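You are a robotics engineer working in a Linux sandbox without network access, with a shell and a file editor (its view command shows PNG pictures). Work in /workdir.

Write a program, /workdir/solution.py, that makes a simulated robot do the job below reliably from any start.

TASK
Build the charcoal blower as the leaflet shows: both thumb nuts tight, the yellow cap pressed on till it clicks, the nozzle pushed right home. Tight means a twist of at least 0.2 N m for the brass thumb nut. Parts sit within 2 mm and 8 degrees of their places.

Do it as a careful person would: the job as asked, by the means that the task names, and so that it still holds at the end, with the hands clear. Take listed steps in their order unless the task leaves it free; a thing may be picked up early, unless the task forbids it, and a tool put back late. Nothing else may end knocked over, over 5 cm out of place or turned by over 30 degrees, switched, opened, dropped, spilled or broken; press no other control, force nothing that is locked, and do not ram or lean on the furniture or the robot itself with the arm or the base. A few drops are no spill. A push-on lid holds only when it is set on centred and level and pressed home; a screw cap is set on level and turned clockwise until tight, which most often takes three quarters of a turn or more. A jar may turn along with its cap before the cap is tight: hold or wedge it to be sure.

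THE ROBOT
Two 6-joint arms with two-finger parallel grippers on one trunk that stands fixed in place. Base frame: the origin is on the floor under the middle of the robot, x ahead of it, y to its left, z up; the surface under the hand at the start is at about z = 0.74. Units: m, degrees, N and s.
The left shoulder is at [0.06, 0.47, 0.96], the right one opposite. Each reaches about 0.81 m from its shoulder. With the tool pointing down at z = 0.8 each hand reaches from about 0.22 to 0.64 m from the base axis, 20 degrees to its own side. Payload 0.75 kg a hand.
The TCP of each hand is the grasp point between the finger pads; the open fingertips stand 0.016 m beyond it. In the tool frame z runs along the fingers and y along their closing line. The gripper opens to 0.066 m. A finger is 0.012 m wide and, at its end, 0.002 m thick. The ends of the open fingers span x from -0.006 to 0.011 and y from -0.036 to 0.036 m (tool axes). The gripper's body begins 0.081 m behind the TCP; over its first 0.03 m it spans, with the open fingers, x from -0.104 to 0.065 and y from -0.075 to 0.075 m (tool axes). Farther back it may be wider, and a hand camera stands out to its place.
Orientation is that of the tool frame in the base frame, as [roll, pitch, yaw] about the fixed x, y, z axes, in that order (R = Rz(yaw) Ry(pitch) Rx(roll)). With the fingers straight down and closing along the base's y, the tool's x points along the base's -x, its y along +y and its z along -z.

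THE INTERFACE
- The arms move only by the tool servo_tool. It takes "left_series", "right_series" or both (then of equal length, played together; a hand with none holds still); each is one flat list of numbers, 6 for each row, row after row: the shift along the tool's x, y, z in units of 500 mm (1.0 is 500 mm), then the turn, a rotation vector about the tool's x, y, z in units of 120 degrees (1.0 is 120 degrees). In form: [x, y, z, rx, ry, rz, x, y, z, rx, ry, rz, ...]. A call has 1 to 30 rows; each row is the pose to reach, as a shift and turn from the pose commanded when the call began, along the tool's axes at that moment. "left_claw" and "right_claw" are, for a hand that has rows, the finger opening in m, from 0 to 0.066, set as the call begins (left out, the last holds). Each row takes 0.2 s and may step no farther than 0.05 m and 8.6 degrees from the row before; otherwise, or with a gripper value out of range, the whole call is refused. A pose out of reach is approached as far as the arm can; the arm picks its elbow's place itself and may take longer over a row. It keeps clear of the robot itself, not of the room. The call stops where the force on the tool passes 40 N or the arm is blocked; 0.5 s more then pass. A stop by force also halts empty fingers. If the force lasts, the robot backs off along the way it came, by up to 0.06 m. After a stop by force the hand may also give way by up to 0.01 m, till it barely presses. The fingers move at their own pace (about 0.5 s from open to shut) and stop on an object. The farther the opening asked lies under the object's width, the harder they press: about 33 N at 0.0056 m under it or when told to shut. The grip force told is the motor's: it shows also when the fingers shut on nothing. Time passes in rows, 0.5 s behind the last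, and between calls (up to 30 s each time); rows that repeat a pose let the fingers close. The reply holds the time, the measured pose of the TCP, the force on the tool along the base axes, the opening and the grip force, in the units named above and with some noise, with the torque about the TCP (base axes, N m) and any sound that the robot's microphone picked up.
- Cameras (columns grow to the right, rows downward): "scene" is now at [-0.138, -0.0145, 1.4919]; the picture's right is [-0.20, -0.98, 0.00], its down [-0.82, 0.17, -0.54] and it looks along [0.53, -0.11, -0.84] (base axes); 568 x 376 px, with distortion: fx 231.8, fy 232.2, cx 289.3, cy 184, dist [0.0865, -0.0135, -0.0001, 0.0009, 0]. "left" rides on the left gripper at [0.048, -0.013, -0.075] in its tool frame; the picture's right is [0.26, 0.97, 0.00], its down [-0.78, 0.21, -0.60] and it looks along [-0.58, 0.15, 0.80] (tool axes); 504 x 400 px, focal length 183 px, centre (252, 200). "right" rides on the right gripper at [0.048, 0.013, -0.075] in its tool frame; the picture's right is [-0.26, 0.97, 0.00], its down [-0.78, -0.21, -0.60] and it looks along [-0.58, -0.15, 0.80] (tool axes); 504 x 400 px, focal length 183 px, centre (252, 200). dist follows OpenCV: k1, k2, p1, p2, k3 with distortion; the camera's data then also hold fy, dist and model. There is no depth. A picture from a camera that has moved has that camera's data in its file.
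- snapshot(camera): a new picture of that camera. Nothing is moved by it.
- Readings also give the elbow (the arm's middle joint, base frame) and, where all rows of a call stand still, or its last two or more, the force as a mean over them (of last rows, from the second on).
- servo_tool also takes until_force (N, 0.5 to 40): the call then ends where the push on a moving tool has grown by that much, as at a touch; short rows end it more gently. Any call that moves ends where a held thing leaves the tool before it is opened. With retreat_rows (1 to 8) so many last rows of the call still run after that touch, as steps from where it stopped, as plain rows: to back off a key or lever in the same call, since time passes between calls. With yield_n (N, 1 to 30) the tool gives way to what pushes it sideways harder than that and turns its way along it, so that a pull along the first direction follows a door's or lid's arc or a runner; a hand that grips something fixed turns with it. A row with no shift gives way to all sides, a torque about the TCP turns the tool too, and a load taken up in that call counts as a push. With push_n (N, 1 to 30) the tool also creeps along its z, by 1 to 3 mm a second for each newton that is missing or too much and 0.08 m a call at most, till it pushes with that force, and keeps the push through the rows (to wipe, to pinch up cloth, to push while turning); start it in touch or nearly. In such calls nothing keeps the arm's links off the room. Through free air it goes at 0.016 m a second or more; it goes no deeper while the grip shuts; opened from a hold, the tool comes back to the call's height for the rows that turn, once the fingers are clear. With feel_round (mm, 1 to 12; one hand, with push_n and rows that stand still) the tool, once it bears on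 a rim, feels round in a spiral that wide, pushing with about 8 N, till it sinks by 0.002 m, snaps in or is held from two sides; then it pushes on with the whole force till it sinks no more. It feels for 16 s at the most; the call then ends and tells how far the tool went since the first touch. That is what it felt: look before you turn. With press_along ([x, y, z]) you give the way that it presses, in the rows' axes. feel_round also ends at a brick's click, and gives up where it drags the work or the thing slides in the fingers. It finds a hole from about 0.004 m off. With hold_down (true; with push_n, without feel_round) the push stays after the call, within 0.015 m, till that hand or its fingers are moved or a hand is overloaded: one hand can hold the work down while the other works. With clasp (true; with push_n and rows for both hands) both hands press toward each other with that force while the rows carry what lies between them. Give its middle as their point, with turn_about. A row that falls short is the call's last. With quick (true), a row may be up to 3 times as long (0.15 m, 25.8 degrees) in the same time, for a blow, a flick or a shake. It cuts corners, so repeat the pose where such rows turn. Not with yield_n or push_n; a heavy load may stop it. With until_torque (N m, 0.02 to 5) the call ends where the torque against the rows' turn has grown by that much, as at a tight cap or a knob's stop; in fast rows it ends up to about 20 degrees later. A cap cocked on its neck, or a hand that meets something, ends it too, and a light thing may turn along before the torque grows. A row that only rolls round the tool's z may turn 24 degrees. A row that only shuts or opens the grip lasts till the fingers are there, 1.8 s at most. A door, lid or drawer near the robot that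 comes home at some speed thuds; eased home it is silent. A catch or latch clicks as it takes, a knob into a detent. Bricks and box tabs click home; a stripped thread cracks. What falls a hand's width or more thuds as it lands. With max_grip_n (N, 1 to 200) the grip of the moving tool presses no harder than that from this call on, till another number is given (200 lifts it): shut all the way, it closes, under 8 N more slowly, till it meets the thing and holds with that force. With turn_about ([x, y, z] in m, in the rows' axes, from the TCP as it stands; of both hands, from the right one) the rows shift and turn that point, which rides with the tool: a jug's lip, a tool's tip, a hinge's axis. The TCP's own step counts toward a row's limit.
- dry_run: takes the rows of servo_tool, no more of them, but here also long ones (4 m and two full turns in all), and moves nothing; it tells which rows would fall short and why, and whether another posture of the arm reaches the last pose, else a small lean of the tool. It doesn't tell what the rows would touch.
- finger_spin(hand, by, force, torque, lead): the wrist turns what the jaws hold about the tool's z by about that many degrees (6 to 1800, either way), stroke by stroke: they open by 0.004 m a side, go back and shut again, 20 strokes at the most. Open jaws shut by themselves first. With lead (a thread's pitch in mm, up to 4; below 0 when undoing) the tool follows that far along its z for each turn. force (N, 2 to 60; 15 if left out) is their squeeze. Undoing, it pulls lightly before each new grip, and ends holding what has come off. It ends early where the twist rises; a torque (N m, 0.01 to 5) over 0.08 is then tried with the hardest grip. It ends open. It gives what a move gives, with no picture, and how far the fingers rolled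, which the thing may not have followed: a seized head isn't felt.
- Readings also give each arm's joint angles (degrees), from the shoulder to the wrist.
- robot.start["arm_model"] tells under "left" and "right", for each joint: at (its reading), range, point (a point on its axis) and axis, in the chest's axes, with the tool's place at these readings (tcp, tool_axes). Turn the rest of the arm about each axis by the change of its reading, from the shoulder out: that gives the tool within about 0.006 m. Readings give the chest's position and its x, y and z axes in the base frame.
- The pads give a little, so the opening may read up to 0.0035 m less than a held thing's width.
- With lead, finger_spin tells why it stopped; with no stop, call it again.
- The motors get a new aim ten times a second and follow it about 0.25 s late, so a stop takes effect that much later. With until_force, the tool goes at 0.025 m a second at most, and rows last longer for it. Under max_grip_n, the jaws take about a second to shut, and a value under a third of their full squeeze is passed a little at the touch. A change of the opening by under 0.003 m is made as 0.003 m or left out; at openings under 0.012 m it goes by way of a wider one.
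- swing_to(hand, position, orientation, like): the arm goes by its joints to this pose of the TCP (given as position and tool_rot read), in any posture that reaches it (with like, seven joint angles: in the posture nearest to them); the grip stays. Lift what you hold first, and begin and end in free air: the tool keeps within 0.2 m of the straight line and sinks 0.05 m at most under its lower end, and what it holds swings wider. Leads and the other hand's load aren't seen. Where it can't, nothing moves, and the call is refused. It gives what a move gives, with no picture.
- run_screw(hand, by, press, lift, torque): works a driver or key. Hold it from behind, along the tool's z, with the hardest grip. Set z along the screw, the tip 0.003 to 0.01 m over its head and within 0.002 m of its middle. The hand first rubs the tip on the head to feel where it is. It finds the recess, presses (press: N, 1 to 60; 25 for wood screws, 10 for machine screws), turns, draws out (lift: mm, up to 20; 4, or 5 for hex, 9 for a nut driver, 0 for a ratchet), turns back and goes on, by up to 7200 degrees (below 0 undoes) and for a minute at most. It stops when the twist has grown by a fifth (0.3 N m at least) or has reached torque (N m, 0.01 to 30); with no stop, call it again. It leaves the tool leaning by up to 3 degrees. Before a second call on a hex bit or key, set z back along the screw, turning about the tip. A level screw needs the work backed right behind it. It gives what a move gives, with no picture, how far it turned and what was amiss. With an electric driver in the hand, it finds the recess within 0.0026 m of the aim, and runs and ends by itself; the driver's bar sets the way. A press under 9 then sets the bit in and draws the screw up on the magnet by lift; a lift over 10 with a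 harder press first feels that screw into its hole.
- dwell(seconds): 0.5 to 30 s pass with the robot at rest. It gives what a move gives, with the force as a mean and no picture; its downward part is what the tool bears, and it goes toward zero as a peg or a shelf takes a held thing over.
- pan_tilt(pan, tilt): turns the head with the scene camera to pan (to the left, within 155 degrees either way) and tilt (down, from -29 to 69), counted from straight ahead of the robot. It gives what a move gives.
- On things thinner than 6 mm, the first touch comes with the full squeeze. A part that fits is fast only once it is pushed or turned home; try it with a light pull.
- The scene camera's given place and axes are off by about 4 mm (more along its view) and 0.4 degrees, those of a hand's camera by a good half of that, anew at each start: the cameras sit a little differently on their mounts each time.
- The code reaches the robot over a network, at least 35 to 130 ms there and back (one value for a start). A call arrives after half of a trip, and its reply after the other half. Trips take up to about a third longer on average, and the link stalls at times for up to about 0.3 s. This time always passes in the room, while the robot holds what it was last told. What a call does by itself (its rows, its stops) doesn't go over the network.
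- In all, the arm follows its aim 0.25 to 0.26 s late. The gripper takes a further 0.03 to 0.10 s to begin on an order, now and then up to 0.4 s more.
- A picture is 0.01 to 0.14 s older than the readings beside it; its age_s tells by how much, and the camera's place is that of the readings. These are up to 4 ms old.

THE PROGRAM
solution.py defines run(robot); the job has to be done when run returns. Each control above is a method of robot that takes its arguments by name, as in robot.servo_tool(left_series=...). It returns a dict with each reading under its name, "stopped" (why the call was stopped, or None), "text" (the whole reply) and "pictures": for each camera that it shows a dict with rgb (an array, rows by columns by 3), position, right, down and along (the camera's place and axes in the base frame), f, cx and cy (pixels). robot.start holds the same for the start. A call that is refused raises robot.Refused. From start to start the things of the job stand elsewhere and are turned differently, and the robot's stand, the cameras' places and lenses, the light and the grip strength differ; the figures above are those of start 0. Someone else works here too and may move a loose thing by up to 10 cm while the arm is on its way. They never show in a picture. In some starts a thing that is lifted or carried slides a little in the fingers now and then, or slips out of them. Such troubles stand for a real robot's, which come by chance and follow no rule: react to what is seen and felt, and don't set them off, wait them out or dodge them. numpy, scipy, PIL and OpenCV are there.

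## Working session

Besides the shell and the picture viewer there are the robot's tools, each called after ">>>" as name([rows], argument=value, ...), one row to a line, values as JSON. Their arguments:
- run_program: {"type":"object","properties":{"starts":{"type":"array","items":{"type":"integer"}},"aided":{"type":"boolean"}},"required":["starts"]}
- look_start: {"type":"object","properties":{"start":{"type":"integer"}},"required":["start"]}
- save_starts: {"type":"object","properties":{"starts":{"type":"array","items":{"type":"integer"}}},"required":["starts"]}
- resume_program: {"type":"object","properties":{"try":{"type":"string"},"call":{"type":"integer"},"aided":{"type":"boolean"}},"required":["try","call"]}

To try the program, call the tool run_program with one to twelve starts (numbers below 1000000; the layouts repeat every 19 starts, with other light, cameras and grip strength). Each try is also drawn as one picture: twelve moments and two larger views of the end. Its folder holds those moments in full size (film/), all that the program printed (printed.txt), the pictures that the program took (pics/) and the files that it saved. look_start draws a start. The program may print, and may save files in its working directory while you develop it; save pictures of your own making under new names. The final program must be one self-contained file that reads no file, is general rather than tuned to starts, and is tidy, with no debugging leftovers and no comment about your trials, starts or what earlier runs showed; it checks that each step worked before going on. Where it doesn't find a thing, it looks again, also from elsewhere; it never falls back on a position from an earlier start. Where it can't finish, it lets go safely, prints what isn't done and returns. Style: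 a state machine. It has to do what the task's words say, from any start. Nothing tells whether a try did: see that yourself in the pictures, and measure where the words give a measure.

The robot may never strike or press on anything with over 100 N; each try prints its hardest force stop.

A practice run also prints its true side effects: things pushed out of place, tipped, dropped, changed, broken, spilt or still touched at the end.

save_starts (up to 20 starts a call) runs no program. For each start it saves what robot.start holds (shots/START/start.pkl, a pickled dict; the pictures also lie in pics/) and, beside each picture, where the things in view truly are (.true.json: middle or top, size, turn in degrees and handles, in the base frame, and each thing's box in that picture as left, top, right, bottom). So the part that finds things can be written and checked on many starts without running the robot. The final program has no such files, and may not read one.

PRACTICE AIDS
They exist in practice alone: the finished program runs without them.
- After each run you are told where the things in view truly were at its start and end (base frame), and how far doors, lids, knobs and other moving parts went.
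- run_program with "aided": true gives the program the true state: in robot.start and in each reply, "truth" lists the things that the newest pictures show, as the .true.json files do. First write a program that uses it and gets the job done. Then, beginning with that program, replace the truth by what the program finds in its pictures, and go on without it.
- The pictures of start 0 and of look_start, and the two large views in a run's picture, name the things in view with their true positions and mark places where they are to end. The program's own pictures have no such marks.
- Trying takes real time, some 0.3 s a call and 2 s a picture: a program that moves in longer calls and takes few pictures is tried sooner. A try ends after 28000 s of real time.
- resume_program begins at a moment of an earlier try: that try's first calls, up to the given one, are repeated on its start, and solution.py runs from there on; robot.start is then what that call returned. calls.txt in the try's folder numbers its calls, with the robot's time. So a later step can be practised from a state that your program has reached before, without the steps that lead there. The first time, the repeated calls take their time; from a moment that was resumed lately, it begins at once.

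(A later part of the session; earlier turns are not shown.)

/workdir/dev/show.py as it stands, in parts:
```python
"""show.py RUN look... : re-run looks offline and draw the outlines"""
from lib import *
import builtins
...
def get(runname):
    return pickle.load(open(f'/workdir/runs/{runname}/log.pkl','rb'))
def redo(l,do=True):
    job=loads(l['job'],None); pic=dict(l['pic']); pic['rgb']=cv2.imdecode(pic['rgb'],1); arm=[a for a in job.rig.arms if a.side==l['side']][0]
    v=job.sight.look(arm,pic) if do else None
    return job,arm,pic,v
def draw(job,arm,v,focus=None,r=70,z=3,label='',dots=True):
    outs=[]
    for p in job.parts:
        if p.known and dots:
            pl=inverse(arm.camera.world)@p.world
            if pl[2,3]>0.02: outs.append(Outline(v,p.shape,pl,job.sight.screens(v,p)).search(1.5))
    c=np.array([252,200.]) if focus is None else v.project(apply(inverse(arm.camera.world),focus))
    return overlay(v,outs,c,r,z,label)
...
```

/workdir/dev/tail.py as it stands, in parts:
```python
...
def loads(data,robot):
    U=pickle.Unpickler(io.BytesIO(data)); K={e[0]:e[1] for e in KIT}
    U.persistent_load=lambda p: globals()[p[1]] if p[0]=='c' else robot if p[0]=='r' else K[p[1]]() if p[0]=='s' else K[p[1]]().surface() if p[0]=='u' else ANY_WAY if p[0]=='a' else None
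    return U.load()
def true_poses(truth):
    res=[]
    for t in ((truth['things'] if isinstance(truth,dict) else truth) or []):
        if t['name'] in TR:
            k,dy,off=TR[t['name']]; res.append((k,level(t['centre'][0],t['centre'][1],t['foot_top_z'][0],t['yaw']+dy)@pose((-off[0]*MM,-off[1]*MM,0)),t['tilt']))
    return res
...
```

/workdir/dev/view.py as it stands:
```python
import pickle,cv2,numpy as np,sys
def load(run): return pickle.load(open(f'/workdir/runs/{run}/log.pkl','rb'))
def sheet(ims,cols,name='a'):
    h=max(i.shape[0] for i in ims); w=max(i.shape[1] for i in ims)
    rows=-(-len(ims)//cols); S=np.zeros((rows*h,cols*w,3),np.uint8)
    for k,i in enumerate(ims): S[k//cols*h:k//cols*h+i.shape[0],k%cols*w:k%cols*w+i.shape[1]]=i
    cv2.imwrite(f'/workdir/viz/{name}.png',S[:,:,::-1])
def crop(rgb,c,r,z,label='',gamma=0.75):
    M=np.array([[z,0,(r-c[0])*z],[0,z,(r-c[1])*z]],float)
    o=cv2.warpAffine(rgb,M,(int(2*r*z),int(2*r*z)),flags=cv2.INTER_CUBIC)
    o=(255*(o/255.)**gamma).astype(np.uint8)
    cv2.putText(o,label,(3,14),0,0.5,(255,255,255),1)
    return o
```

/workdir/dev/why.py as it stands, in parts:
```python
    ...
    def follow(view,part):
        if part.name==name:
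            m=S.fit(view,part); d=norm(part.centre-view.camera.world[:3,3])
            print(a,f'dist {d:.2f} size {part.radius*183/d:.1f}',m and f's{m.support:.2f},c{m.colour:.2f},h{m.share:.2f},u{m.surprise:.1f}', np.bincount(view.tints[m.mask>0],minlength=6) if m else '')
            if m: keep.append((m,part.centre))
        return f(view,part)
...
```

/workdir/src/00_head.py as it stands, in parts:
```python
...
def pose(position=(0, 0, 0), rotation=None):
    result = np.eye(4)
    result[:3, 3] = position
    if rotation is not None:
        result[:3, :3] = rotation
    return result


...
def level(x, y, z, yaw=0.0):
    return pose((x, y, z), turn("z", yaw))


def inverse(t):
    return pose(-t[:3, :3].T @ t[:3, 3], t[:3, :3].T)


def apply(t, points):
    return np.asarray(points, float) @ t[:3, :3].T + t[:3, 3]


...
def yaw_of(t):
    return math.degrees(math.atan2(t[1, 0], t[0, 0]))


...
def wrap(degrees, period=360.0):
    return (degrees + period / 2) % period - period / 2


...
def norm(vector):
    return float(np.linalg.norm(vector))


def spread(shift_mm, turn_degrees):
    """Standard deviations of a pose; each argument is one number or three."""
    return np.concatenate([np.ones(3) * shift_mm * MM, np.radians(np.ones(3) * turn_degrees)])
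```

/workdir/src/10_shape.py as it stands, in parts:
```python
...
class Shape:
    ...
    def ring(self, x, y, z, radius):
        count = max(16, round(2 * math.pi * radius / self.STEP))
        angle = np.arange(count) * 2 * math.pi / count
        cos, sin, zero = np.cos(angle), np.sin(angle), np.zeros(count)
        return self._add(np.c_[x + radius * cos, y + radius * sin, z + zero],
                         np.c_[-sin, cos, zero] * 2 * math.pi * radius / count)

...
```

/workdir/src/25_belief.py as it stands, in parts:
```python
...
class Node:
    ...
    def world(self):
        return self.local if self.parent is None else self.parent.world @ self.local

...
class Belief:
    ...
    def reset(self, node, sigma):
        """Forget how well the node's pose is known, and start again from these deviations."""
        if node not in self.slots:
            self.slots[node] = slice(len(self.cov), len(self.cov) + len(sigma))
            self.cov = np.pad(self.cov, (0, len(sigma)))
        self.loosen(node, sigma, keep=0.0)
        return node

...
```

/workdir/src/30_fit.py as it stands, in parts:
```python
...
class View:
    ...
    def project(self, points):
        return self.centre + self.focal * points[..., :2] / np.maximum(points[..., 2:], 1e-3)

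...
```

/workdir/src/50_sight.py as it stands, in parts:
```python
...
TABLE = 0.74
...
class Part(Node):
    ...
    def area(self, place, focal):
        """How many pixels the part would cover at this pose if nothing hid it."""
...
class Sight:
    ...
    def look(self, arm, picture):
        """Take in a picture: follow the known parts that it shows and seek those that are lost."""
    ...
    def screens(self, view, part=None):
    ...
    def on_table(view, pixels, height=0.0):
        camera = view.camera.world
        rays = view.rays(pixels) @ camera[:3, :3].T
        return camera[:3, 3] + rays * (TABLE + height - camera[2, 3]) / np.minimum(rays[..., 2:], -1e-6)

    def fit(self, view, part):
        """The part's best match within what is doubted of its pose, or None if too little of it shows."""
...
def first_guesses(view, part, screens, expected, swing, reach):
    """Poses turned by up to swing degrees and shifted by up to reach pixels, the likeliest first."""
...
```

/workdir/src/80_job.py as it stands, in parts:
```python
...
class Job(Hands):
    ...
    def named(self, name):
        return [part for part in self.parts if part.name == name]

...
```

```bash
cd /workdir; sed -n '/take cap left/,$p' runs/036_start106/out.txt | tail -n +1 | awk 'NR>0' | sed -n '/== fetch/,$p' | grep -n "" | sed -n '/take cap/,$p' | sed -e 's/case:.*nut:[^ ]* //' | cut -c1-130 | head -70
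```

```text
267:[659] take cap left lean 0 askew 0  [0.49 0.28]
268:[663]  look 162 l | cap:3,3,0
269:[667]  look 163 l | cap:3,3,0
270:[671]   gap 20.7 of 22.2
271:[672] == line_up t=1002
272:[674]  look 164 l | cap:1,3,-0,t1
273:[676]  look 165 l | cap:-0,3,0
274:[686]   settle failed 10 [-1.65  1.13 -0.83] [-0.5  -0.34 -0.19] [-59.  48.  54.  -1.  81.  33.]
275:[687]  look 166 l | cap:1,3,0,t1
276:[690]  look 167 l | cap:1,3,0
277:[690]   off [-0.2  0.1 14.3] yaw 0.0 tilt 0.3
278:[690] == enter t=1023
279:[692]  look 168 l | cap:1,4,1
280:[693]   off [-0.  -0.   6.1] yaw 0.0 tilt 0.2
281:[693] == check t=1028
282:[695]  look 169 l | case:-1,3,0,0d plate:0,4,1,0d fan:0,3,-0,-0d crank:1,3,1,-0d,t1 red g:1,3,1,-0d,t1 cream:0,4,1,30d cap:1,3
283:[695]   off [-0.3  0.2  3.9] yaw 0.0 tilt 0.0
284:[695] == press t=1030
285:[702] servo_tool heard: snap
286:[704]   off [-0.3  0.2  3.9] yaw 0.0 tilt 0.0
287:[704] == check t=1041
288:[706]  look 170 l | plate:0,4,1,0d crank:1,4,1,-0d,t1 red g:1,3,1,-0d,t1 cream:0,4,1,30d cap:1,4,4
289:[706]   off [-0.3  0.3  2.6] yaw 0.0 tilt 0.1
290:[706] == press t=1043
291:[712]   off [-0.3  0.3  2.6] yaw 0.0 tilt 0.1
292:[712] == check t=1050
293:[714]  look 171 l | plate:0,4,1,0d crank:1,4,1,-0d,t1 red g:1,3,1,-0d,t1 cream:0,4,1,30d cap:1,4,4
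294:[714]   off [-0.4  0.3  2.6] yaw 0.0 tilt 0.2
295:[714] == press t=1052
296:[719]   off [-0.4  0.3  2.6] yaw 0.0 tilt 0.2
297:[719] == check t=1059
298:[721]  look 172 l | plate:0,4,1,0d crank:1,4,1,-0d,t1 red g:1,3,1,-0d,t1 cream:0,4,1,30d cap:1,4,4
299:[721]   off [-0.4  0.3  2.8] yaw -0.0 tilt 0.3
300:[721] == press t=1060
301:[726]   off [-0.4  0.3  2.8] yaw -0.0 tilt 0.3
302:[726] == check t=1068
303:[728]  look 173 l | plate:0,4,1,0d crank:1,4,1,-0d,t1 red g:1,3,1,-0d,t1 cream:0,4,1,30d cap:1,4,4
304:[728]   off [-0.4  0.3  2.7] yaw 0.0 tilt 0.3
305:[728] == press t=1069
306:[734]   off [-0.4  0.3  2.7] yaw 0.0 tilt 0.3
307:[734] == check t=1077
308:[736]  look 174 l | plate:0,4,1,0d crank:1,4,1,-0d,t1 red g:1,3,1,-0d,t1 cream:0,4,1,30d cap:1,4,4
309:[736]   off [-0.4  0.3  2.9] yaw 0.0 tilt 0.4
310:[736] == press t=1078
311:[741]   off [-0.4  0.3  2.9] yaw 0.0 tilt 0.4
312:[741] == check t=1085
313:[743]  look 175 l | plate:0,4,1,0d crank:1,4,1,-0d,t1 red g:1,3,1,-0d,t1 cream:0,4,1,30d cap:1,4,4
314:[743]   off [-0.4  0.3  3.3] yaw -0.0 tilt 0.5
315:[743] == press t=1087
316:[749]   off [-0.4  0.3  3.3] yaw -0.0 tilt 0.5
317:[749] == check t=1095
318:[751]  look 176 l | plate:1,4,1,0d crank:1,4,1,-0d,t1 red g:1,4,1,-0d,t1 cream:1,4,1,30d cap:1,4,5
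319:[751]   off [-0.4  0.3  3.8] yaw -0.0 tilt 0.6
320:[751] == press t=1096
321:[757]   off [-0.4  0.3  3.8] yaw -0.0 tilt 0.6
322:[757] == check t=1104
323:[759]  look 177 l | plate:1,4,1,0d crank:1,4,1,-0d,t1 red g:1,4,1,-0d,t1 cream:1,4,1,30d cap:1,4,5
324:[759]   off [-0.4  0.3  3.7] yaw -0.0 tilt 0.7
325:[759] == press t=1106
326:[765]   off [-0.4  0.3  3.7] yaw -0.0 tilt 0.7
327:[765] == check t=1114
328:[767]  look 178 l | plate:0,4,1,0d crank:1,4,1,-0d,t1 red g:1,4,1,-0d,t1 cream:0,5,1,30d cap:1,4,4
329:[767]   off [-0.4  0.3  3.5] yaw -0.0 tilt 0.8
330:[767] == press t=1115
331:[777]   off [-0.4  0.3  3.5] yaw -0.0 tilt 0.8
332:[777] == check t=1127
333:[779]  look 179 l | plate:0,4,1,0d crank:1,4,1,-0d,t1 red g:1,4,1,-0d,t1 cream:1,5,1,30d cap:1,4,5
334:[779]   off [-0.4  0.4  3.7] yaw -0.0 tilt 0.9
335:[779] == press t=1129
336:[784]   off [-0.4  0.4  3.7] yaw -0.0 tilt 0.9
```

```bash
cd /workdir/dev; python3 show.py 036_start106 167 168 169 170 171 176 f=cap r=45 w=420 c=3
```

```text
167 case:s0.66,c0.06,h0.73,u1.2 plate:s0.80,c0.80,h0.73,u0.9 fan:s0.55,c0.88,h0.30,u0.2 crank:s0.77,c0.83,h0.67,u0.8 red gear:s0.67,c0.78,h0.68,u0.9 cream gear:s0.49,c0.85,h1.00,u1.0 nut:s0.67,c0.00,h0.08,u0.3 nut:s0.76,c0.07,h0.99,u0.8 cap:s0.61,c0.96,h0.98,u0.4
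168 case:s0.65,c0.07,h0.74,u0.9 plate:s0.81,c0.81,h0.71,u1.0 fan:s0.58,c0.90,h0.29,u0.3 crank:s0.75,c0.82,h0.68,u0.4 red gear:s0.65,c0.77,h0.63,u0.7 cream gear:s0.49,c0.85,h1.00,u0.8 nut:s0.64,c0.00,h0.09,u0.5 nut:s0.77,c0.16,h0.99,u0.8 cap:s0.64,c0.96,h0.98,u0.6
169 case:s0.70,c0.07,h0.79,u0.2 plate:s0.73,c0.81,h0.81,u0.9 fan:s0.49,c0.84,h0.40,u0.3 crank:s0.75,c0.80,h0.72,u0.6 red gear:s0.59,c0.81,h0.71,u0.5 cream gear:s0.50,c0.84,h0.99,u0.5 cap:s0.86,c0.98,h0.99,u2.3
170 plate:s0.74,c0.81,h0.86,u1.0 crank:s0.73,c0.79,h0.72,u0.5 red gear:s0.51,c0.83,h0.73,u0.4 cream gear:s0.50,c0.84,h1.00,u0.5 cap:s0.86,c0.98,h0.99,u1.2
171 plate:s0.74,c0.81,h0.88,u0.8 crank:s0.69,c0.80,h0.74,u0.7 red gear:s0.52,c0.83,h0.73,u0.6 cream gear:s0.52,c0.83,h1.00,u0.5 cap:s0.79,c0.97,h0.99,u0.5
176 plate:s0.76,c0.81,h0.89,u1.1 crank:s0.71,c0.79,h0.74,u0.5 red gear:s0.54,c0.81,h0.74,u0.4 cream gear:s0.53,c0.82,h1.01,u0.5 cap:s0.78,c0.96,h0.99,u0.6
```

View /workdir/viz/a.png

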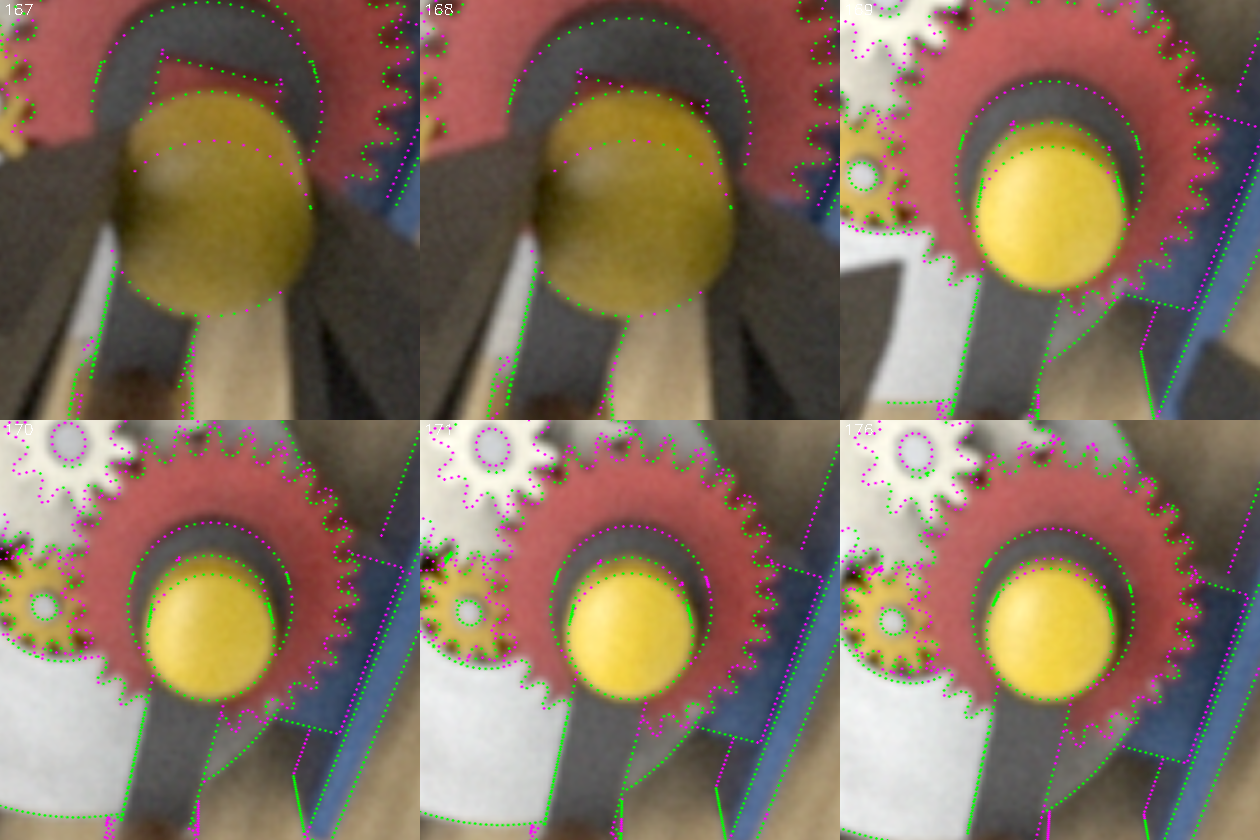

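```bash
cd /workdir/dev; cat > nuts.py <<'E'
"""nuts.py RUN.. : twists while screwing"""
import sys,glob,pickle,numpy as np,re
for r in sys.argv[1:]:
  for d in sorted(glob.glob(f'/workdir/runs/{r}*')):
    L=pickle.load(open(d+'/log.pkl','rb')); C=L['checks']; calls=L['calls']
    for k,(n,st,_) in enumerate(C):
        if st!='screw': continue
        cs=[c for c in calls if n<c[0]<=C[k+1][0]]
        side=[s for s in('left','right') if s+'_claw' in cs[0][2]][0]; o=[]; prev=None
        for c in cs:
            rep=c[3]; tw=rep[side+'_moment'][2]; q=rep[side+'_joint angles'][-1]
            if 'until_torque' in c[2]: o.append(f"{tw:.2f}"+('*%d'%q if rep['stopped'] else ''))
            elif prev is not None and rep[side+'_gripper_force']>10 and side+'_claw' not in c[2] and c[1]=='servo_tool': o.append('%d'%round(tw*100))
            elif side+'_claw' in c[2] and c[2][side+'_claw']==0: g=rep[side+'_gripper_force']
            prev=q
        z=[t for l in L['looks'] if l['n']>C[k+1][0] and l['truth'] for t in (l['truth']['things'] if isinstance(l['truth'],dict) else l['truth']) if t['name']=='brass thumb nut' and t['foot_top_z'][0]>0.77][:2]
        print(d[-3:],side[0],'g%.0f'%g,*o,'| z',*['%.1f'%(t['foot_top_z'][0]*1000-740) for t in z])
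E
python3 nuts.py 035 036
```

```text
101 l g24 0.12 0.06 0.10 0.09 0.09 0.11 0.06 0.11 -0.24*-104 17 15 9 6 29 32 30 23 13 10 16 28 44 53 | z 44.0 44.0
101 r g24 0.08 0.08 0.05 0.09 0.08 0.08 0.06 0.10 -0.23*61 7 19 25 29 27 35 35 33 17 28 24 25 6 42 44 | z 44.0 44.0
102 l g34 0.08 0.06 0.09 0.11 0.07 0.10 0.09 0.09 -0.26*-82 28 35 39 38 37 27 26 19 16 25 35 42 40 37 38 28 34 31 47 | z 44.0 44.0
102 r g33 0.04 0.07 0.08 0.11 0.10 0.09 0.10 0.01 0.12 -0.18*32 17 21 13 24 28 32 31 37 37 40 45 | z 44.0 44.0
103 l g33 0.10 0.06 0.05 0.07 0.09 0.04 0.05 0.10 -0.25*-93 21 29 33 37 38 32 38 24 22 22 27 28 46 | z 44.0 44.0
103 r g33 0.10 0.06 0.10 0.09 0.09 0.09 0.08 0.11 -0.20*118 23 25 30 29 40 45 | z 44.0 44.0
104 l g33 0.07 0.11 0.08 0.08 0.12 0.09 0.06 0.08 -0.23*-80 31 38 33 29 25 18 11 18 34 42 36 27 24 15 18 21 35 35 38 32 | z 44.0 44.0
104 r g33 0.17 0.09 0.13 0.06 0.06 0.08 0.12 0.05 -0.25*88 24 36 43 25 22 44 | z 44.0 44.0
105 l g33 0.03 0.07 0.11 0.09 0.11 0.06 0.12 0.13 -0.16*-87 31 35 38 41 18 34 31 23 22 18 46 | z 44.0 44.0
105 r g33 0.08 0.07 0.08 0.08 0.05 0.09 0.07 0.13 -0.19*85 29 32 36 37 41 35 38 23 35 28 26 31 48 | z 44.0 44.0
106 l g33 0.10 0.09 0.01 0.06 0.09 0.07 0.08 0.08 -0.21*-71 26 31 22 19 19 32 38 40 46 | z 44.0 44.0
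106 r g33 0.11 0.08 0.12 0.05 0.09 0.10 0.10 0.09 -0.25*60 18 35 39 40 50 | z 44.0 44.0
107 l g24 0.08 0.06 0.06 0.05 0.10 0.07 0.13 0.10 -0.22*-81 30 24 23 16 14 18 26 35 26 34 17 15 21 24 15 41 47 | z 44.0 44.0
107 r g24 0.07 0.09 0.11 0.10 0.10 0.09 0.05 0.05 -0.28*59 23 22 24 28 28 32 33 29 15 19 20 22 32 41 48 | z 44.0 44.0
108 l g33 0.11 0.05 0.08 0.12 0.12 0.06 0.12 0.08 0.22 16 20 28 32 37 38 37 29 5 23 26 33 19 48 | z 44.0 44.0
108 r g34 0.07 0.08 0.07 0.11 0.07 0.11 0.03 0.10 -0.30*68 14 7 9 27 31 42 39 40 31 24 22 34 33 43 | z 44.0 44.0
109 l g33 0.03 0.07 0.08 0.04 0.07 0.06 0.10 0.06 -0.24*-79 12 22 26 33 41 37 34 35 12 23 22 26 20 51 | z 44.0 44.0
109 r g33 0.13 0.09 0.14 0.08 0.10 0.15 0.10 0.09 -0.19*40 26 26 31 26 31 33 38 39 38 34 26 23 17 16 31 42 38 35 26 20 | z 44.0 44.0
110 l g34 0.07 0.07 0.06 0.13 0.11 0.07 0.08 0.03 -0.15*-84 28 36 35 24 40 36 29 6 19 20 30 15 47 | z 44.0 44.0
110 r g33 0.06 0.08 0.05 0.04 0.05 0.09 0.09 0.07 -0.31*62 16 22 29 32 37 37 38 36 38 29 31 25 32 29 45 | z 44.0 44.0
111 l g33 0.09 0.09 0.10 0.09 0.06 0.12 0.08 0.10 -0.27*-90 17 26 31 37 39 35 33 25 21 12 18 34 41 35 31 29 23 13 16 33 | z 44.0 44.0
111 r g33 0.10 0.10 0.08 0.06 0.10 0.13 0.10 0.09 -0.16*58 25 25 26 31 26 27 32 43 39 38 34 23 40 22 28 24 51 | z 44.0 44.0
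112 l g33 0.03 0.07 0.09 0.07 0.10 0.07 0.07 0.07 0.08 -0.31*-95 21 18 35 42 | z 44.0 44.0
112 r g34 0.15 0.14 0.08 0.08 0.05 0.09 0.12 0.06 -0.22*56 30 31 39 39 38 43 46 | z 44.0 44.0
```

```bash
cd /workdir; cat > dev/part.sh <<'E'
#!/bin/bash
# part.sh RUN from to [names regex] : the log between two call numbers, with only some parts' errors
awk -v a=$2 -v b=$3 '{n=substr($1,2)+0} n>=a&&n<=b' /workdir/runs/$1*/out.txt | python3 -c "
import sys,re
k=sys.argv[1]
for l in sys.stdin:
    l=l.rstrip().replace('red g:','red:')
    if ' look ' in l:
        h,t=l.split('|'); l=h+' '.join(w for w in t.split() if re.match(k,w))
    print(l[:150])" "${4:-.}"
E
chmod +x dev/part.sh; dev/part.sh 035_start102 392 600 'nut|case' | grep -v '== line_up\|== enter' | head -90
```

```text
[394]  look 82 l nut:3,4,0,t1
[399]  look 83 l nut:3,4,0
[399] == take_stock t=579
[399] == fetch t=579
[399] take nut right lean 0 askew -81  [ 0.37 -0.12]
[403]  look 84 r case:2,3,0,1d nut:3,4,0
[406]  look 85 r nut:3,4,0
[409]   gap 23.5 of 25.4
[412]  look 86 r case:2,3,0,1d nut:2,3,1
[414]  look 87 r case:2,3,0,1d nut:2,3,-0,t1
[422]  look 88 r case:2,3,0,1d nut:3,3,0,t1
[423]  look 89 r case:2,3,0,1d nut:3,3,0,t1
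[423]   off [ 0.1 -0.3 16.8] yaw -0.0 tilt 0.2
[425]  look 90 r case:2,3,0,1d nut:1,2,2,t5
[426]   off [-0.3 -1.4 12.7] yaw 0.0 tilt 0.1
[428]  look 91 r case:2,3,0,1d nut:3,3,1,t1
[430]  look 92 r case:2,3,0,1d nut:3,3,1,t1
[436]  look 93 r case:2,3,0,1d nut:2,3,2,t2
[437]  look 94 r case:2,3,0,1d nut:2,3,2,t2
[437]   off [ 0.2  0.3 17.2] yaw 0.0 tilt 0.1
[439]  look 95 r case:2,3,0,1d nut:3,3,2,t5
[440]   off [-0.2 -0.9 14. ] yaw -0.0 tilt 0.1
[442]  look 96 r case:2,3,0,1d nut:2,3,1,t5
[444]  look 97 r case:2,3,0,1d nut:3,3,1,t4
[453]  look 98 r case:2,3,0,1d nut:3,3,0,t3
[454]  look 99 r case:2,3,0,1d nut:3,3,0,t3
[454]   off [ 0.1  0.3 16.9] yaw 0.0 tilt 0.4
[456]  look 100 r case:2,3,0,1d nut:3,4,0,t3
[457] >> Setback: the nut doesn't go on.
[457]   off [-0.5 -1.2 12.5] yaw -0.0 tilt 0.4
[457] == recover t=657
[460]  look 101 r nut:1,2,5,t16
[465]  look 102 r nut:3,3,0
[465] == take_stock t=670
[465] == fetch t=670
[465] take nut right lean 0 askew -1  [ 0.41 -0.22]
[467]  look 103 r nut:3,3,0
[472]  look 104 r nut:3,3,0
[475]   gap 23.2 of 25.4
[478]  look 105 r case:2,3,0,0d nut:2,3,1,t1
[480]  look 106 r case:2,3,0,0d nut:3,3,1,t1
[487]  look 107 r case:2,3,0,0d nut:2,3,1,t1
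[494]  look 108 r case:2,3,0,0d nut:3,3,1,t2
[494]   off [ 0.1  0.5 17.2] yaw -0.0 tilt 0.3
[496]  look 109 r case:2,3,0,0d nut:2,3,1,t3
[497]   off [-0.9 -1.6 13.5] yaw 0.0 tilt 0.4
[499]  look 110 r case:3,4,0,-0d nut:3,3,0,t1
[501]  look 111 r case:3,4,0,-0d nut:2,3,-0,t1
[507]  look 112 r case:3,4,0,-0d nut:3,3,1,t1
[508]  look 113 r case:3,4,0,-0d nut:3,3,1,t1
[508]   off [ 0.4  0.  16.1] yaw -0.0 tilt 0.2
[510]  look 114 r case:3,4,0,-0d nut:3,3,1,t1
[511]   off [-0.4 -0.3 14.6] yaw 0.0 tilt 0.1
[513]  look 115 r case:2,3,0,0d nut:3,2,1
[515]  look 116 r case:2,3,0,0d nut:3,3,1,t1
[525]   settle failed 10 [-0.26 -0.44  1.44] [-0.    0.04 -0.11] [56. 33. 90. -3. 56. 33.]
[526]  look 117 r case:2,3,0,0d nut:3,3,1,t1
[536]   settle failed 10 [ 0.25 -0.03 -0.09] [-0.15  0.01  0.07] [56. 33. 89. -3. 55. 33.]
[537]  look 118 r case:2,3,0,0d nut:3,3,0,t1
[537]   off [ 0.3  0.1 16.7] yaw 0.0 tilt 0.2
[539]  look 119 r case:2,3,0,0d nut:4,3,0,t3
[540] >> Setback: the nut doesn't go on.
[540]   off [ 0.3 -0.2 15.7] yaw 0.0 tilt 0.1
[540] == recover t=754
[543]  look 120 r nut:3,2,2,t8
[548]  look 121 r nut:3,3,0
[548] == take_stock t=765
[548] == fetch t=765
[548] take nut right lean 0 askew 0  [ 0.41 -0.22]
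[550]  look 122 r nut:3,3,0
[553]  look 123 r nut:3,3,0
[556]   gap 23.5 of 25.4
[559]  look 124 r case:2,3,0,0d nut:3,3,1,t2
[561]  look 125 r case:2,3,0,0d nut:4,3,1,t1
[569]  look 126 r case:2,3,0,0d nut:3,3,0,t1
[570]  look 127 r case:2,3,0,0d nut:3,3,0,t1
[570]   off [ 0.1  0.1 17. ] yaw 0.0 tilt 0.4
[572]  look 128 r case:2,3,0,0d nut:4,3,1,t4
[573]   off [-0.9 -0.5 13.7] yaw 0.0 tilt 0.1
[575]  look 129 r case:2,3,0,0d nut:3,3,1,t4
[577]  look 130 r case:2,3,0,0d nut:4,3,1,t4
[582]  look 131 r case:2,3,0,0d nut:3,3,1,t3
[583]  look 132 r case:2,3,0,0d nut:3,3,0,t3
[583]   off [-0.2 -0.1 16.9] yaw 0.0 tilt 0.7
[585]  look 133 r case:2,3,0,0d nut:3,2,2,t7
[586]   off [ 0.  -0.   7.5] yaw 0.0 tilt 0.2
[586] == check t=810
[588]  look 134 r case:2,3,0,0d nut:3,4,0
[588]   off [ 0.  -0.2  6.6] yaw 0.0 tilt 0.3
[588] == screw t=811
```

```bash
cd /workdir; dev/part.sh 035_start104 183 200 'plate' | head -14; dev/part.sh 035_start104 395 408 'nut'|head -12;  dev/part.sh 035_start104 558 570 'red' | head -12; dev/part.sh 035_start104 625 790 'crank|red' | grep -v '== line_up\|== enter\|== take_st' | head -90
```

```text
[185]   gap 13.0 of 14.0
[186] == line_up t=248
[187] servo_tool stopped in row 4 (left hand): the held thing left the tool; the commanded pose is now the measured one
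[187] >> Setback: the plate has slipped in the fingers.
[187]   off [243.  338.8  47.1] yaw 18.3 tilt 0.4
[187] == recover t=249
[190]  look 47 l 
[190] == take_stock t=252
[190] == fetch t=252
[190] take plate left lean 0 askew 30  [0.58 0.35]
[192]  look 48 l plate:-1,4,-0,1d
[398]   gap 23.5 of 25.4
[399] == line_up t=589
[400] servo_tool stopped in row 5 (right hand): the held thing left the tool; the commanded pose is now the measured one
[400] >> Setback: the nut has slipped in the fingers.
[400]   off [ -4.5 -60.1  36.6] yaw -0.0 tilt 0.2
[400] == recover t=591
[403]  look 85 r 
[403] == take_stock t=594
[403] == fetch t=594
[403] take nut right lean 0 askew 8  [ 0.34 -0.15]
[405]  look 86 r nut:8,2,-0
[408]  look 87 r nut:8,2,-0
[560]   gap 15.4 of 16.2
[561] == line_up t=853
[562] servo_tool stopped in row 4 (left hand): the held thing left the tool; the commanded pose is now the measured one
[562] >> Setback: the red gear has slipped in the fingers.
[562]   off [-60.2 147.9  22.1] yaw -43.5 tilt 0.7
[562] == recover t=854
[565]  look 116 l 
[565] == take_stock t=858
[565] == fetch t=858
[565] take red gear left lean 0 askew -1  [0.31 0.16]
[567]  look 117 l red:3,3,-0,1d
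[626]  look 131 l red:6,3,0,1d
[626]   off [-0.  -0.1 -0.7] yaw 0.8 tilt 0.2
[626] == fetch t=926
[626] take crank right lean 0 askew -134  [ 0.25 -0.52]
[630]  look 132 r crank:-318,-447,-0,-14d
[637]  look 133 r crank:-317,-448,-0,-14d
[648]   settle failed 10 [-36.34   6.3   87.42] [-3.66  4.79 -0.47] [-14. -18. 155.  -5.  49. 141.]
[649] >> Setback: the fingers missed the crank.
[649] == recover t=956
[652]  look 134 r 
[652] == fetch t=959
[652] take crank right lean 0 askew -137  [ 0.25 -0.52]
[654]  look 135 r crank:-318,-447,-0,-13d
[663]  look 136 r 
[663] >> Setback: the crank doesn't show where it was.
[663] == recover t=969
[666]  look 137 r 
[666] == search t=972
[668]  look 138 r 
[670]  look 139 r 
[672]  look 140 r 
[674]  look 141 r 
[676]  look 142 r 
[678]  look 143 r 
[680]  look 144 r +crank crank:7,6,-0,1d
[680] == fetch t=997
[680] take crank right lean 22 askew 5  [ 0.57 -0.06]
[682]  look 145 r crank:7,6,-0,0d
[693]  look 146 r crank:7,6,-0,0d
[696]   gap 30.4 of 31.8
[699]  look 147 r crank:9,5,2,0d,t2
[704]  look 148 r crank:10,5,0,1d
[704] == fetch t=1029
[704] take crank right lean 0 askew 104  [ 0.51 -0.3 ]
[706]  look 149 r crank:9,5,0,1d
[710]  look 150 r crank:9,5,0,1d
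[721]   settle failed 10 [ 1.36 -1.7   0.06] [-0.02  0.24 -0.23] [ 23.  41.  89.  -4.  50. -99.]
[722]   gap 30.2 of 31.8
[725]  look 151 r crank:2,-6,9,-0d,t23 red:5,4,1,1d
[727]  look 152 r crank:5,2,2,-1d,t3 red:5,4,1,1d
[737]   settle failed 10 [-1.08 -0.5  -1.12] [ 0.06 -0.29 -0.03] [62. 33. 89. -8. 33. 13.]
[738]  look 153 r crank:6,4,1,0d,t1 red:5,4,1,1d
[744]  look 154 r crank:6,4,1,-0d,t1 red:5,4,1,1d
[744]   off [-0.3 -0.1 16.4] yaw -0.1 tilt 0.5
[746]  look 155 r crank:6,4,1,0d,t1 red:5,4,1,-0d
[746]   off [0.4 0.2 4. ] yaw 0.1 tilt 0.4
[746] == slide_on t=1085
[748]  look 156 r crank:6,4,1,0d,t1 red:5,3,1,-0d,t1
[751]  look 157 r crank:6,4,1,-0d,t1 red:5,3,1,-0d,t1
[754]  look 158 r crank:6,4,2,0d,t1 red:5,3,1,1d,t1
[757]  look 159 r crank:6,4,1,0d,t1 red:5,3,1,1d,t1
[760]  look 160 r crank:6,4,2,-0d,t1 red:5,3,1,-12d,t1
[762] >> Setback: the crank sticks before its seat.
[762]   off [-0.5  0.7  2.9] yaw 1.1 tilt 0.2
[762] == recover t=1116
[765]  look 161 r crank:3,-5,10,-0d,t25
[770]  look 162 r crank:9,4,-0,1d
[770] == fetch t=1131
[770] take crank right lean 0 askew 13  [ 0.38 -0.15]
[772]  look 163 r crank:8,4,-0,1d
[779]  look 164 r crank:8,4,-0,1d
[790]   settle failed 10 [-0.71 -0.67 -0.25] [ 0.2  -0.32 -0.16] [48. 38. 94. -4. 48. -8.]
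```

```bash
cd /workdir/dev; grep -n "+crank" ../runs/035_start104/out.txt | cut -c1-150; python3 show.py 035_start104 132 147 151 152 160 161 f=crank r=110 w=420 c=3
```

```text
3:[0]  look 1 r +nozzle +crank | nozzl:28,9,0,3d crank:-293,-452,0,-12d
304:[680]  look 144 r +crank | nozzl:9,4,-0,0d crank:7,6,-0,1d
132 crank:s0.39,c0.72,h1.00,u2.0
147 crank:s0.72,c0.74,h0.98,u1.4
151 plate:s0.65,c0.81,h0.54,u1.2 fan:s0.45,c0.86,h0.74,u1.1 crank:s0.61,c0.91,h1.00,u5.0 red gear:s0.60,c0.96,h0.53,u1.5 cream gear:s0.76,c0.81,h0.77,u1.0 nut:s0.77,c0.52,h0.99,u1.0 nut:s0.58,c0.89,h0.28,u1.0
152 plate:s0.65,c0.77,h0.44,u0.7 fan:s0.34,c0.87,h0.54,u1.9 crank:s0.53,c0.87,h1.00,u1.8 red gear:s0.51,c0.77,h0.62,u1.3 cream gear:s0.77,c0.78,h0.87,u1.2 nut:s0.78,c0.95,h0.99,u1.3 nut:s0.62,c0.87,h0.69,u1.8
160 plate:s0.62,c0.79,h0.29,u0.9 fan:s0.41,c0.88,h0.41,u2.8 crank:s0.56,c0.85,h1.00,u0.8 red gear:s0.48,c0.55,h0.92,u1.1 cream gear:s0.79,c0.81,h0.76,u1.3 nut:s0.76,c0.95,h1.01,u1.5 nut:s0.61,c0.98,h0.24,u0.4
161 case:s0.53,c0.73,h0.09,u2.1 crank:s0.59,c0.83,h1.00,u0.7
```

View /workdir/viz/a.png

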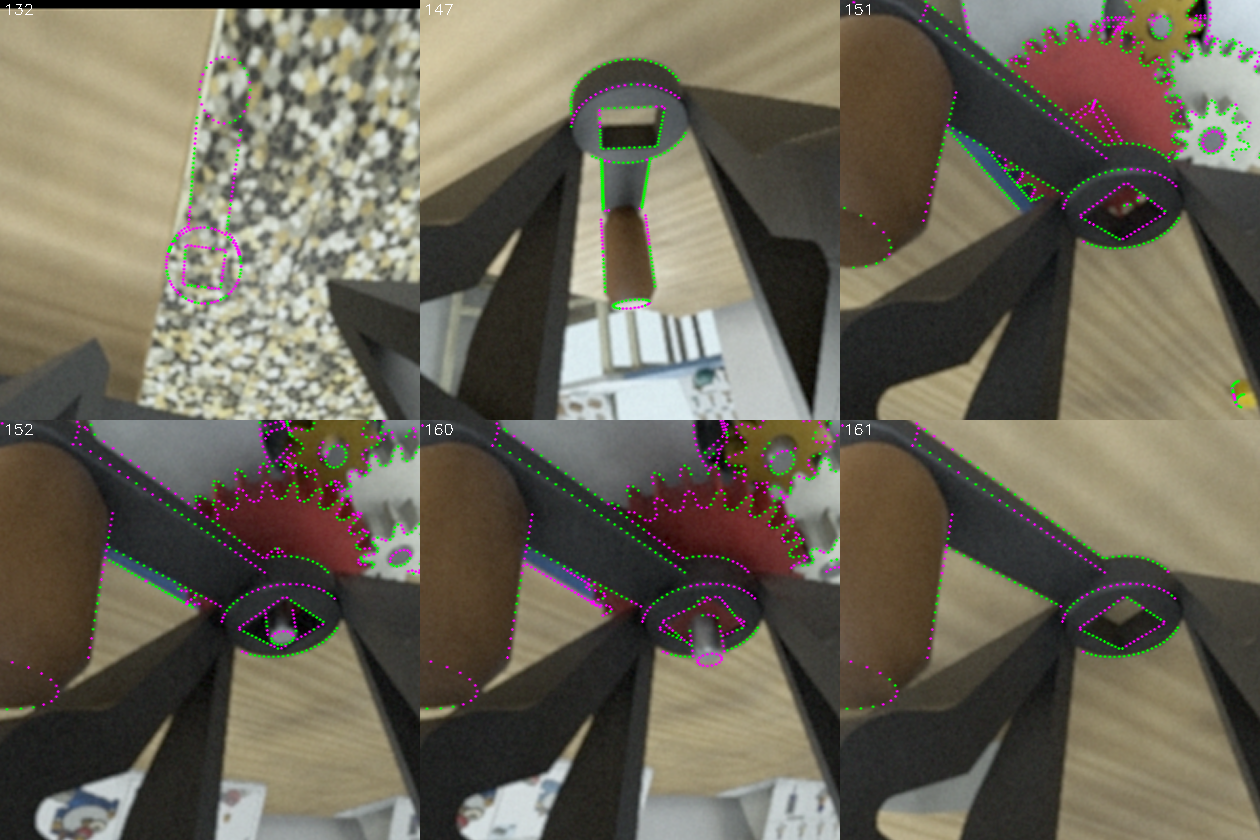

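```bash
cd /workdir; for r in 035_start103:nozzle 036_start106:nozzle 036_start112:crank 036_start112:nut 035_start104:cap 035_start104:bush 035_start104:nut 035_start102:bush 035_start103:bush; do echo $r; grep -E " [-+]${r#*:}" runs/${r%:*}/out.txt | python3 -c "
import sys
k='${r#*:}'[:4]
for l in sys.stdin:
    h,t=l.split('|'); print('  ',h[:70],*[w for w in t.split() if w.startswith(k[:3])])"; done; python3 - <<'E'
import glob,re
# all discoveries with big errors
for f in sorted(glob.glob('/workdir/runs/03[56]*/out.txt')):
    for l in open(f):
        if ' look ' in l and '+' in l.split('|')[0]:
            h,t=l.replace('red g:','red:').split('|')
            for w in t.split():
                m=re.match(r'(\w+):(-?\d+),(-?\d+),(-?\d+)(,(-?\d+)d)?',w)
                if m and ('+'+m[1][:3]) in h and (max(abs(int(m[2])),abs(int(m[3])))>35 or (m[6] and abs(int(m[6]))>12 and m[1]!='cream' and m[1]!='fan')): print(f[-11:-8],h.split('+')[0],w)
E
```

```text
035_start103:nozzle
   [0]  look 1 r +nozzle +red gear +cream gear  nozzl:226,-56,0,-64d
   [755]  look 175 r +nozzle  nozzl:8,-14,-0,-1d
036_start106:nozzle
   [4]  look 2 r +nozzle  nozzl:-260,507,-0,-78d
   [308]  look 84 l -nozzle 
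   [418]  look 107 r +nozzle  nozzl:-1,-0,0,-1d
036_start112:crank
   [4]  look 2 r +case +crank +cream gear +bush  crank:32,-174,-0,-113d
   [14]  look 7 r -crank 
   [16]  look 8 r +crank  crank:-0,-4,-0,-1d
036_start112:nut
   [0]  look 0 l +fan +nut +nut +cap  nut:8,-7,0 nut:4,-2,0
   [167]  look 38 r -nut 
   [171]  look 39 l +nut  nut:2,-1,-0
035_start104:cap
   [0]  look 0 l +plate +fan +red gear +nut +nut +cap +bush  cap:19,3,-0
   [4]  look 2 r -cap -bush 
   [6]  look 3 r +case +cream gear +cap +bush  cap:0,9,-0
035_start104:bush
   [0]  look 0 l +plate +fan +red gear +nut +nut +cap +bush  bush:45,2,-0
   [4]  look 2 r -cap -bush 
   [6]  look 3 r +case +cream gear +cap +bush  bush:9,10,-0
035_start104:nut
   [0]  look 0 l +plate +fan +red gear +nut +nut +cap +bush  nut:6,-4,0 nut:7,6,-0
   [366]  look 77 l -nut 
   [369]  look 78 l +nut  nut:4,2,0
035_start102:bush
   [0]  look 1 r +nozzle +bush  bush:1,8,-0
   [60]  look 21 l -bush 
   [63]  look 22 l +bush  bush:3,3,-0
035_start103:bush
   [12]  look 6 r +bush  bush:18,-27,-0
   [137]  look 36 r -bush 
   [140]  look 37 r +bush  bush:3,-17,-0
103 [0]  look 0 l  case:60,-7,-0,-6d
103 [0]  look 0 l  nut:51,7,0
103 [0]  look 0 l  nut:49,1,0
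103 [0]  look 0 l  cap:40,2,-0
103 [0]  look 1 r  nozzl:226,-56,0,-64d
104 [0]  look 0 l  bush:45,2,-0
104 [0]  look 1 r  crank:-293,-452,0,-12d
106 [4]  look 2 r  nozzl:-260,507,-0,-78d
112 [4]  look 2 r  crank:32,-174,-0,-113d
```

```bash
cd /workdir/dev; cat > multi.py <<'E'
"""multi.py RUN:look:part ... [r= w= c=] : crops from several runs"""
from show import *
a=sys.argv[1:]; opt=dict(x.split('=') for x in a if '=' in x); ims=[]; C={}
for x in a:
    if '=' in x: continue
    r,i,f=x.split(':'); r=glob.glob('/workdir/runs/'+r.replace('_','_start'))[0].split('/')[-1]
    if r not in C: C={r:get(r)['looks']}
    job,arm,pic,v=redo(C[r][int(i)]); R=float(opt.get('r',90))
    p=min(job.named(f.replace('_',' ')),key=lambda p:norm(p.centre-arm.pose[:3,3]))
    m=p.match; print(x,p.known,m and f's{m.support:.2f},c{m.colour:.2f},h{m.share:.2f},u{m.surprise:.1f}')
    ims.append(draw(job,arm,v,p.centre,R,float(opt.get('w',320))/2/R,x,opt.get('d','1')=='1'))
sheet(ims,min(len(ims),int(opt.get('c',4))))
E
sed -i 's/^from lib import \*/from lib import *\nimport glob/' show.py; python3 multi.py 035_103:1:nozzle 036_106:2:nozzle 036_112:2:crank 036_112:38:nut 035_104:77:nut 035_102:21:bush 035_103:36:bush 036_109:170:nozzle r=80; ../dev/part.sh 036_start109 755 770 nozz
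```

```text
035_103:1:nozzle True s0.55,c1.00,h0.97,u0.2
036_106:2:nozzle True s0.53,c0.88,h0.78,u0.6
036_112:2:crank True s0.32,c0.76,h0.94,u0.2
036_112:38:nut True None
035_104:77:nut False None
035_102:21:bush False None
035_103:36:bush False None
036_109:170:nozzle True s0.79,c0.99,h1.00,u0.6
[757] servo_tool heard: snap
[759]   off [-0.2 -0.2  1.3] yaw 0.0 tilt 0.1
[759] == check t=1072
[761]  look 164 r 
[761]   off [-0.2 -0.2  0.2] yaw -0.0 tilt 0.1
[761] == take_stock t=1074
[761] == fetch t=1074
[761] take nozzle right lean 12 askew -38  [ 0.57 -0.35]
[763]  look 165 r 
[763] >> Setback: the nozzle doesn't show where it was.
[763] == recover t=1079
[766]  look 166 r +nozzle nozzl:2,0,0,0d
[766] == take_stock t=1082
[766] == fetch t=1082
[766] take nozzle right lean 12 askew -2  [ 0.56 -0.33]
[768]  look 167 r nozzl:2,0,0,0d
[770]  look 168 r nozzl:2,0,0,0d
```

View /workdir/viz/a.png

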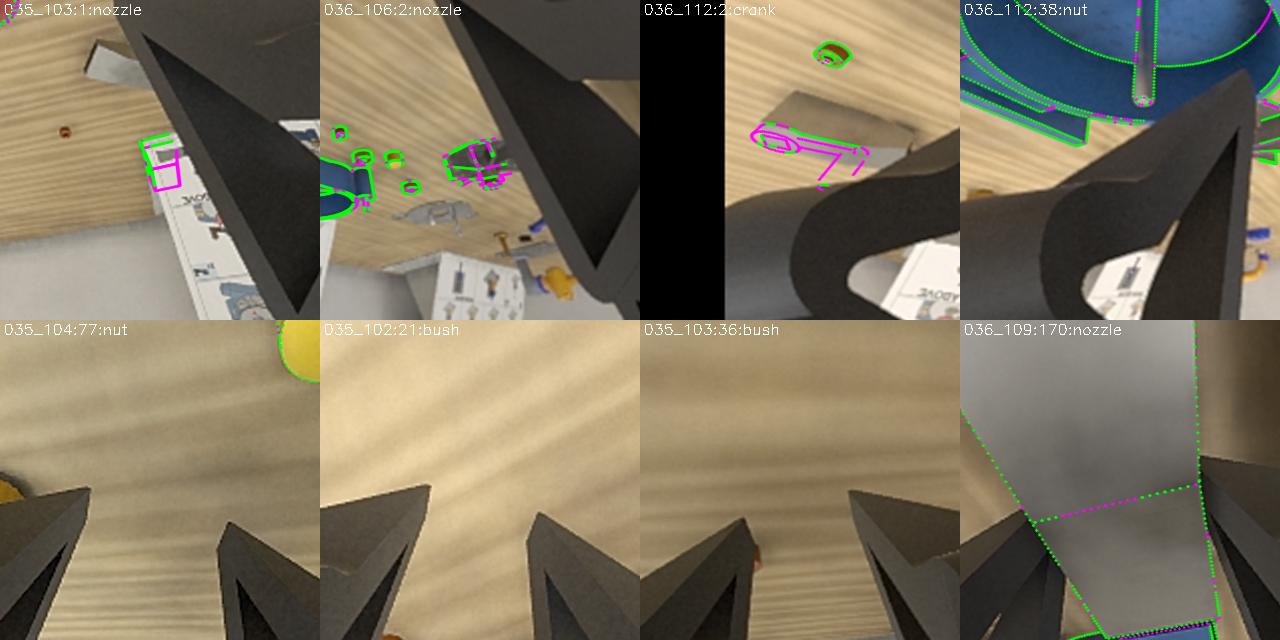

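```bash
cd /workdir/dev; cat lib.py | head -30; cat > t_disc.py <<'E'
"""features of all trials of discovery, with all parts lost"""
from show import *
import lib
from multiprocessing import Pool
def one(r):
    out=[]; L=get(r)['looks']
    sel=[i for i,l in enumerate(L) if l['state'] in('begin','search')][:16]+[i for i,l in enumerate(L) if l['state'] in('clear_way','draw_case')][::3]
    for i in sel:
        l=L[i]; job=loads(l['job'],None); pic=dict(l['pic']); pic['rgb']=cv2.imdecode(pic['rgb'],1); arm=[a for a in job.rig.arms if a.side==l['side']][0]
        if arm.held: continue
        S=job.sight; TP=true_poses(l['truth'])
        for p in job.parts: p.known=False
        S.discover=lambda v:None; view=S.look(arm,pic)
        for tint in {p.tints[0] for p in job.parts}:
            patches=cv2.morphologyEx(((view.tints==tint)&view.table).astype(np.uint8),cv2.MORPH_OPEN,np.ones((3,3)))
            count,labels,stats,centres=cv2.connectedComponentsWithStats(patches)
            for k in range(1,count):
                for part in [p for j,p in enumerate(job.parts) if p.tints[0]==tint and j!=8]:
                    patch=labels==k; centre=centres[k]
                    into=inverse(view.camera.world); spot=S.on_table(view,centre,part.middle[2]/2); guess=into@level(*(spot-part.middle)[:2],TABLE)
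                    scale=view.focal/apply(guess,part.middle)[2]; ratio=patch.sum()/part.area(guess,view.focal)
                    if not 0.2<ratio<2.0 or part.radius*scale<4.5: continue
                    reach=round(3+0.35*part.radius*scale)
                    gs=first_guesses(view,part,S.screens(view),guess,part.period/2,reach) or [guess]
                    found=view.camera.world@gs[0]; part.local=level(*S.on_table(view,view.project(gs[0][:3,3]))[:2],TABLE,yaw_of(found))
                    S.belief.reset(part,spread(np.array([15,15,0.2]),np.array([0.2,0.2,4.0]))); m=S.fit(view,part)
                    if not m: continue
                    ar=[cv2.dilate(m.mask,np.ones((n,n)))>0 for n in(5,9)]; ring=ar[1]&~ar[0]
                    pr=(cv2.dilate(patch.astype(np.uint8),np.ones((5,5)))>0)&~patch
                    w=view.camera.world@m.place; c=apply(w,part.middle); d=c-view.camera.world[:3,3]
                    near=sorted([(norm(apply(T,[p for p in job.parts if p.name==n][0].middle)[:2]-c[:2]),n,T) for n,T,_ in TP],key=first)
                    same=[e for e in near if e[1]==part.name]
                    out.append(dict(r=r[-3:],i=i,k=(tint,k),name=part.name,sup=m.support,col=m.colour,share=m.share,cov=(patch&ar[0]).sum()/patch.sum(),apart=(view.tints[ring]==0).mean() if ring.any() else 0,
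                      whole=view.table[pr].mean(),dist=norm(d),elev=math.degrees(math.asin(-d[2]/norm(d))),px=part.radius*scale,near=near[0][1] if near else None,nd=near[0][0] if near else 9,
                      err=same[0][0] if same else 9,dyaw=wrap(yaw_of(w)-yaw_of(same[0][2]),part.period or 1e-6) if same else 0,pos=c[:2],ratio=ratio))
    return out
if __name__=='__main__':
    rs=[d.split('/')[-1] for a in sys.argv[1:] for d in sorted(glob.glob(f'/workdir/runs/{a}*'))]
    pickle.dump(sum(Pool(2).map(one,rs,1),[]),open('/tmp/disc.pkl','wb'))
E
time OMP_NUM_THREADS=1 python3 t_disc.py 035 036
```

```text
import sys,glob,pickle; sys.path.insert(0,'/workdir/dev')
from view import *
for f in sorted(glob.glob('/workdir/src/*.py')): exec(compile(open(f).read(),f,'exec'))
np.set_printoptions(linewidth=200,suppress=True)
TR={'blue blower case':('case',90,(6,-25)),'blower side plate':('plate',90,(-6,-7.5)),'fan wheel':('fan',0,(0,0)),'red crank gear':('red',0,(0,0)),'cream double gear':('cream',0,(0,0)),'blower crank':('crank',0,(24.5,0)),'blower nozzle':('nozzle',0,(44,0)),'brass thumb nut':('nut',0,(0,0)),'yellow crank cap':('cap',0,(0,0)),'bronze bush':('bush',0,(0,0))}
def things(t): return t['things'] if isinstance(t,dict) else t
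def truepose(t):
    k,dy,off=TR[t['name']]; return k,level(t['centre'][0],t['centre'][1],t['foot_top_z'][0],t['yaw']+dy)@pose((-off[0]*MM,-off[1]*MM,0))
def camT(p):
    R=np.array([p['right'],p['down'],p['along']]).T; u,_,v=np.linalg.svd(R); return pose(p['position'],u@v)
def overlay(view,outs,c=None,r=None,z=3,label=''):
    px=np.vstack([o.pixels for o in outs]+[np.zeros((0,2))])
    if c is None: c=(px.min(0)+px.max(0))/2
    if r is None: r=(px.max(0)-px.min(0)).max()/2+8; z=z/r
    im=np.ascontiguousarray(crop(view.rgb,c,r,z,label))
    for o in outs:
        for p,w,f in zip(o.pixels,o.contrast,o.offset):
            q=((p-c+r)*z*16).round().astype(int)
            cv2.circle(im,tuple(map(int,q)),12,(0,255,0) if w>6 and abs(f)<0.7 else (255,0,255),-1,cv2.LINE_AA,4)
    return im
def plot(series,w=380,h=230,label=''):
    im=np.full((h,w,3),255,np.uint8); allv=np.concatenate([np.array(s) for s in series]); lo,hi=allv.min(0),allv.max(0)
    for s,c in zip(series,[(0,0,220),(220,0,0),(0,150,0),(0,0,0),(200,0,200)]):
        p=((np.array(s)-lo)/(hi-lo+1e-9)*[w-10,-(h-30)]+[5,h-5]).astype(np.int32); cv2.polylines(im,[p],False,c,1,cv2.LINE_AA)
    cv2.putText(im,f'{label} x{lo[0]:.1f}..{hi[0]:.1f} y{lo[1]:.2f}..{hi[1]:.2f}',(3,14),0,0.45,(0,0,0)); return im
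real	6m24.824s
user	12m27.622s
sys	0m1.353s
```

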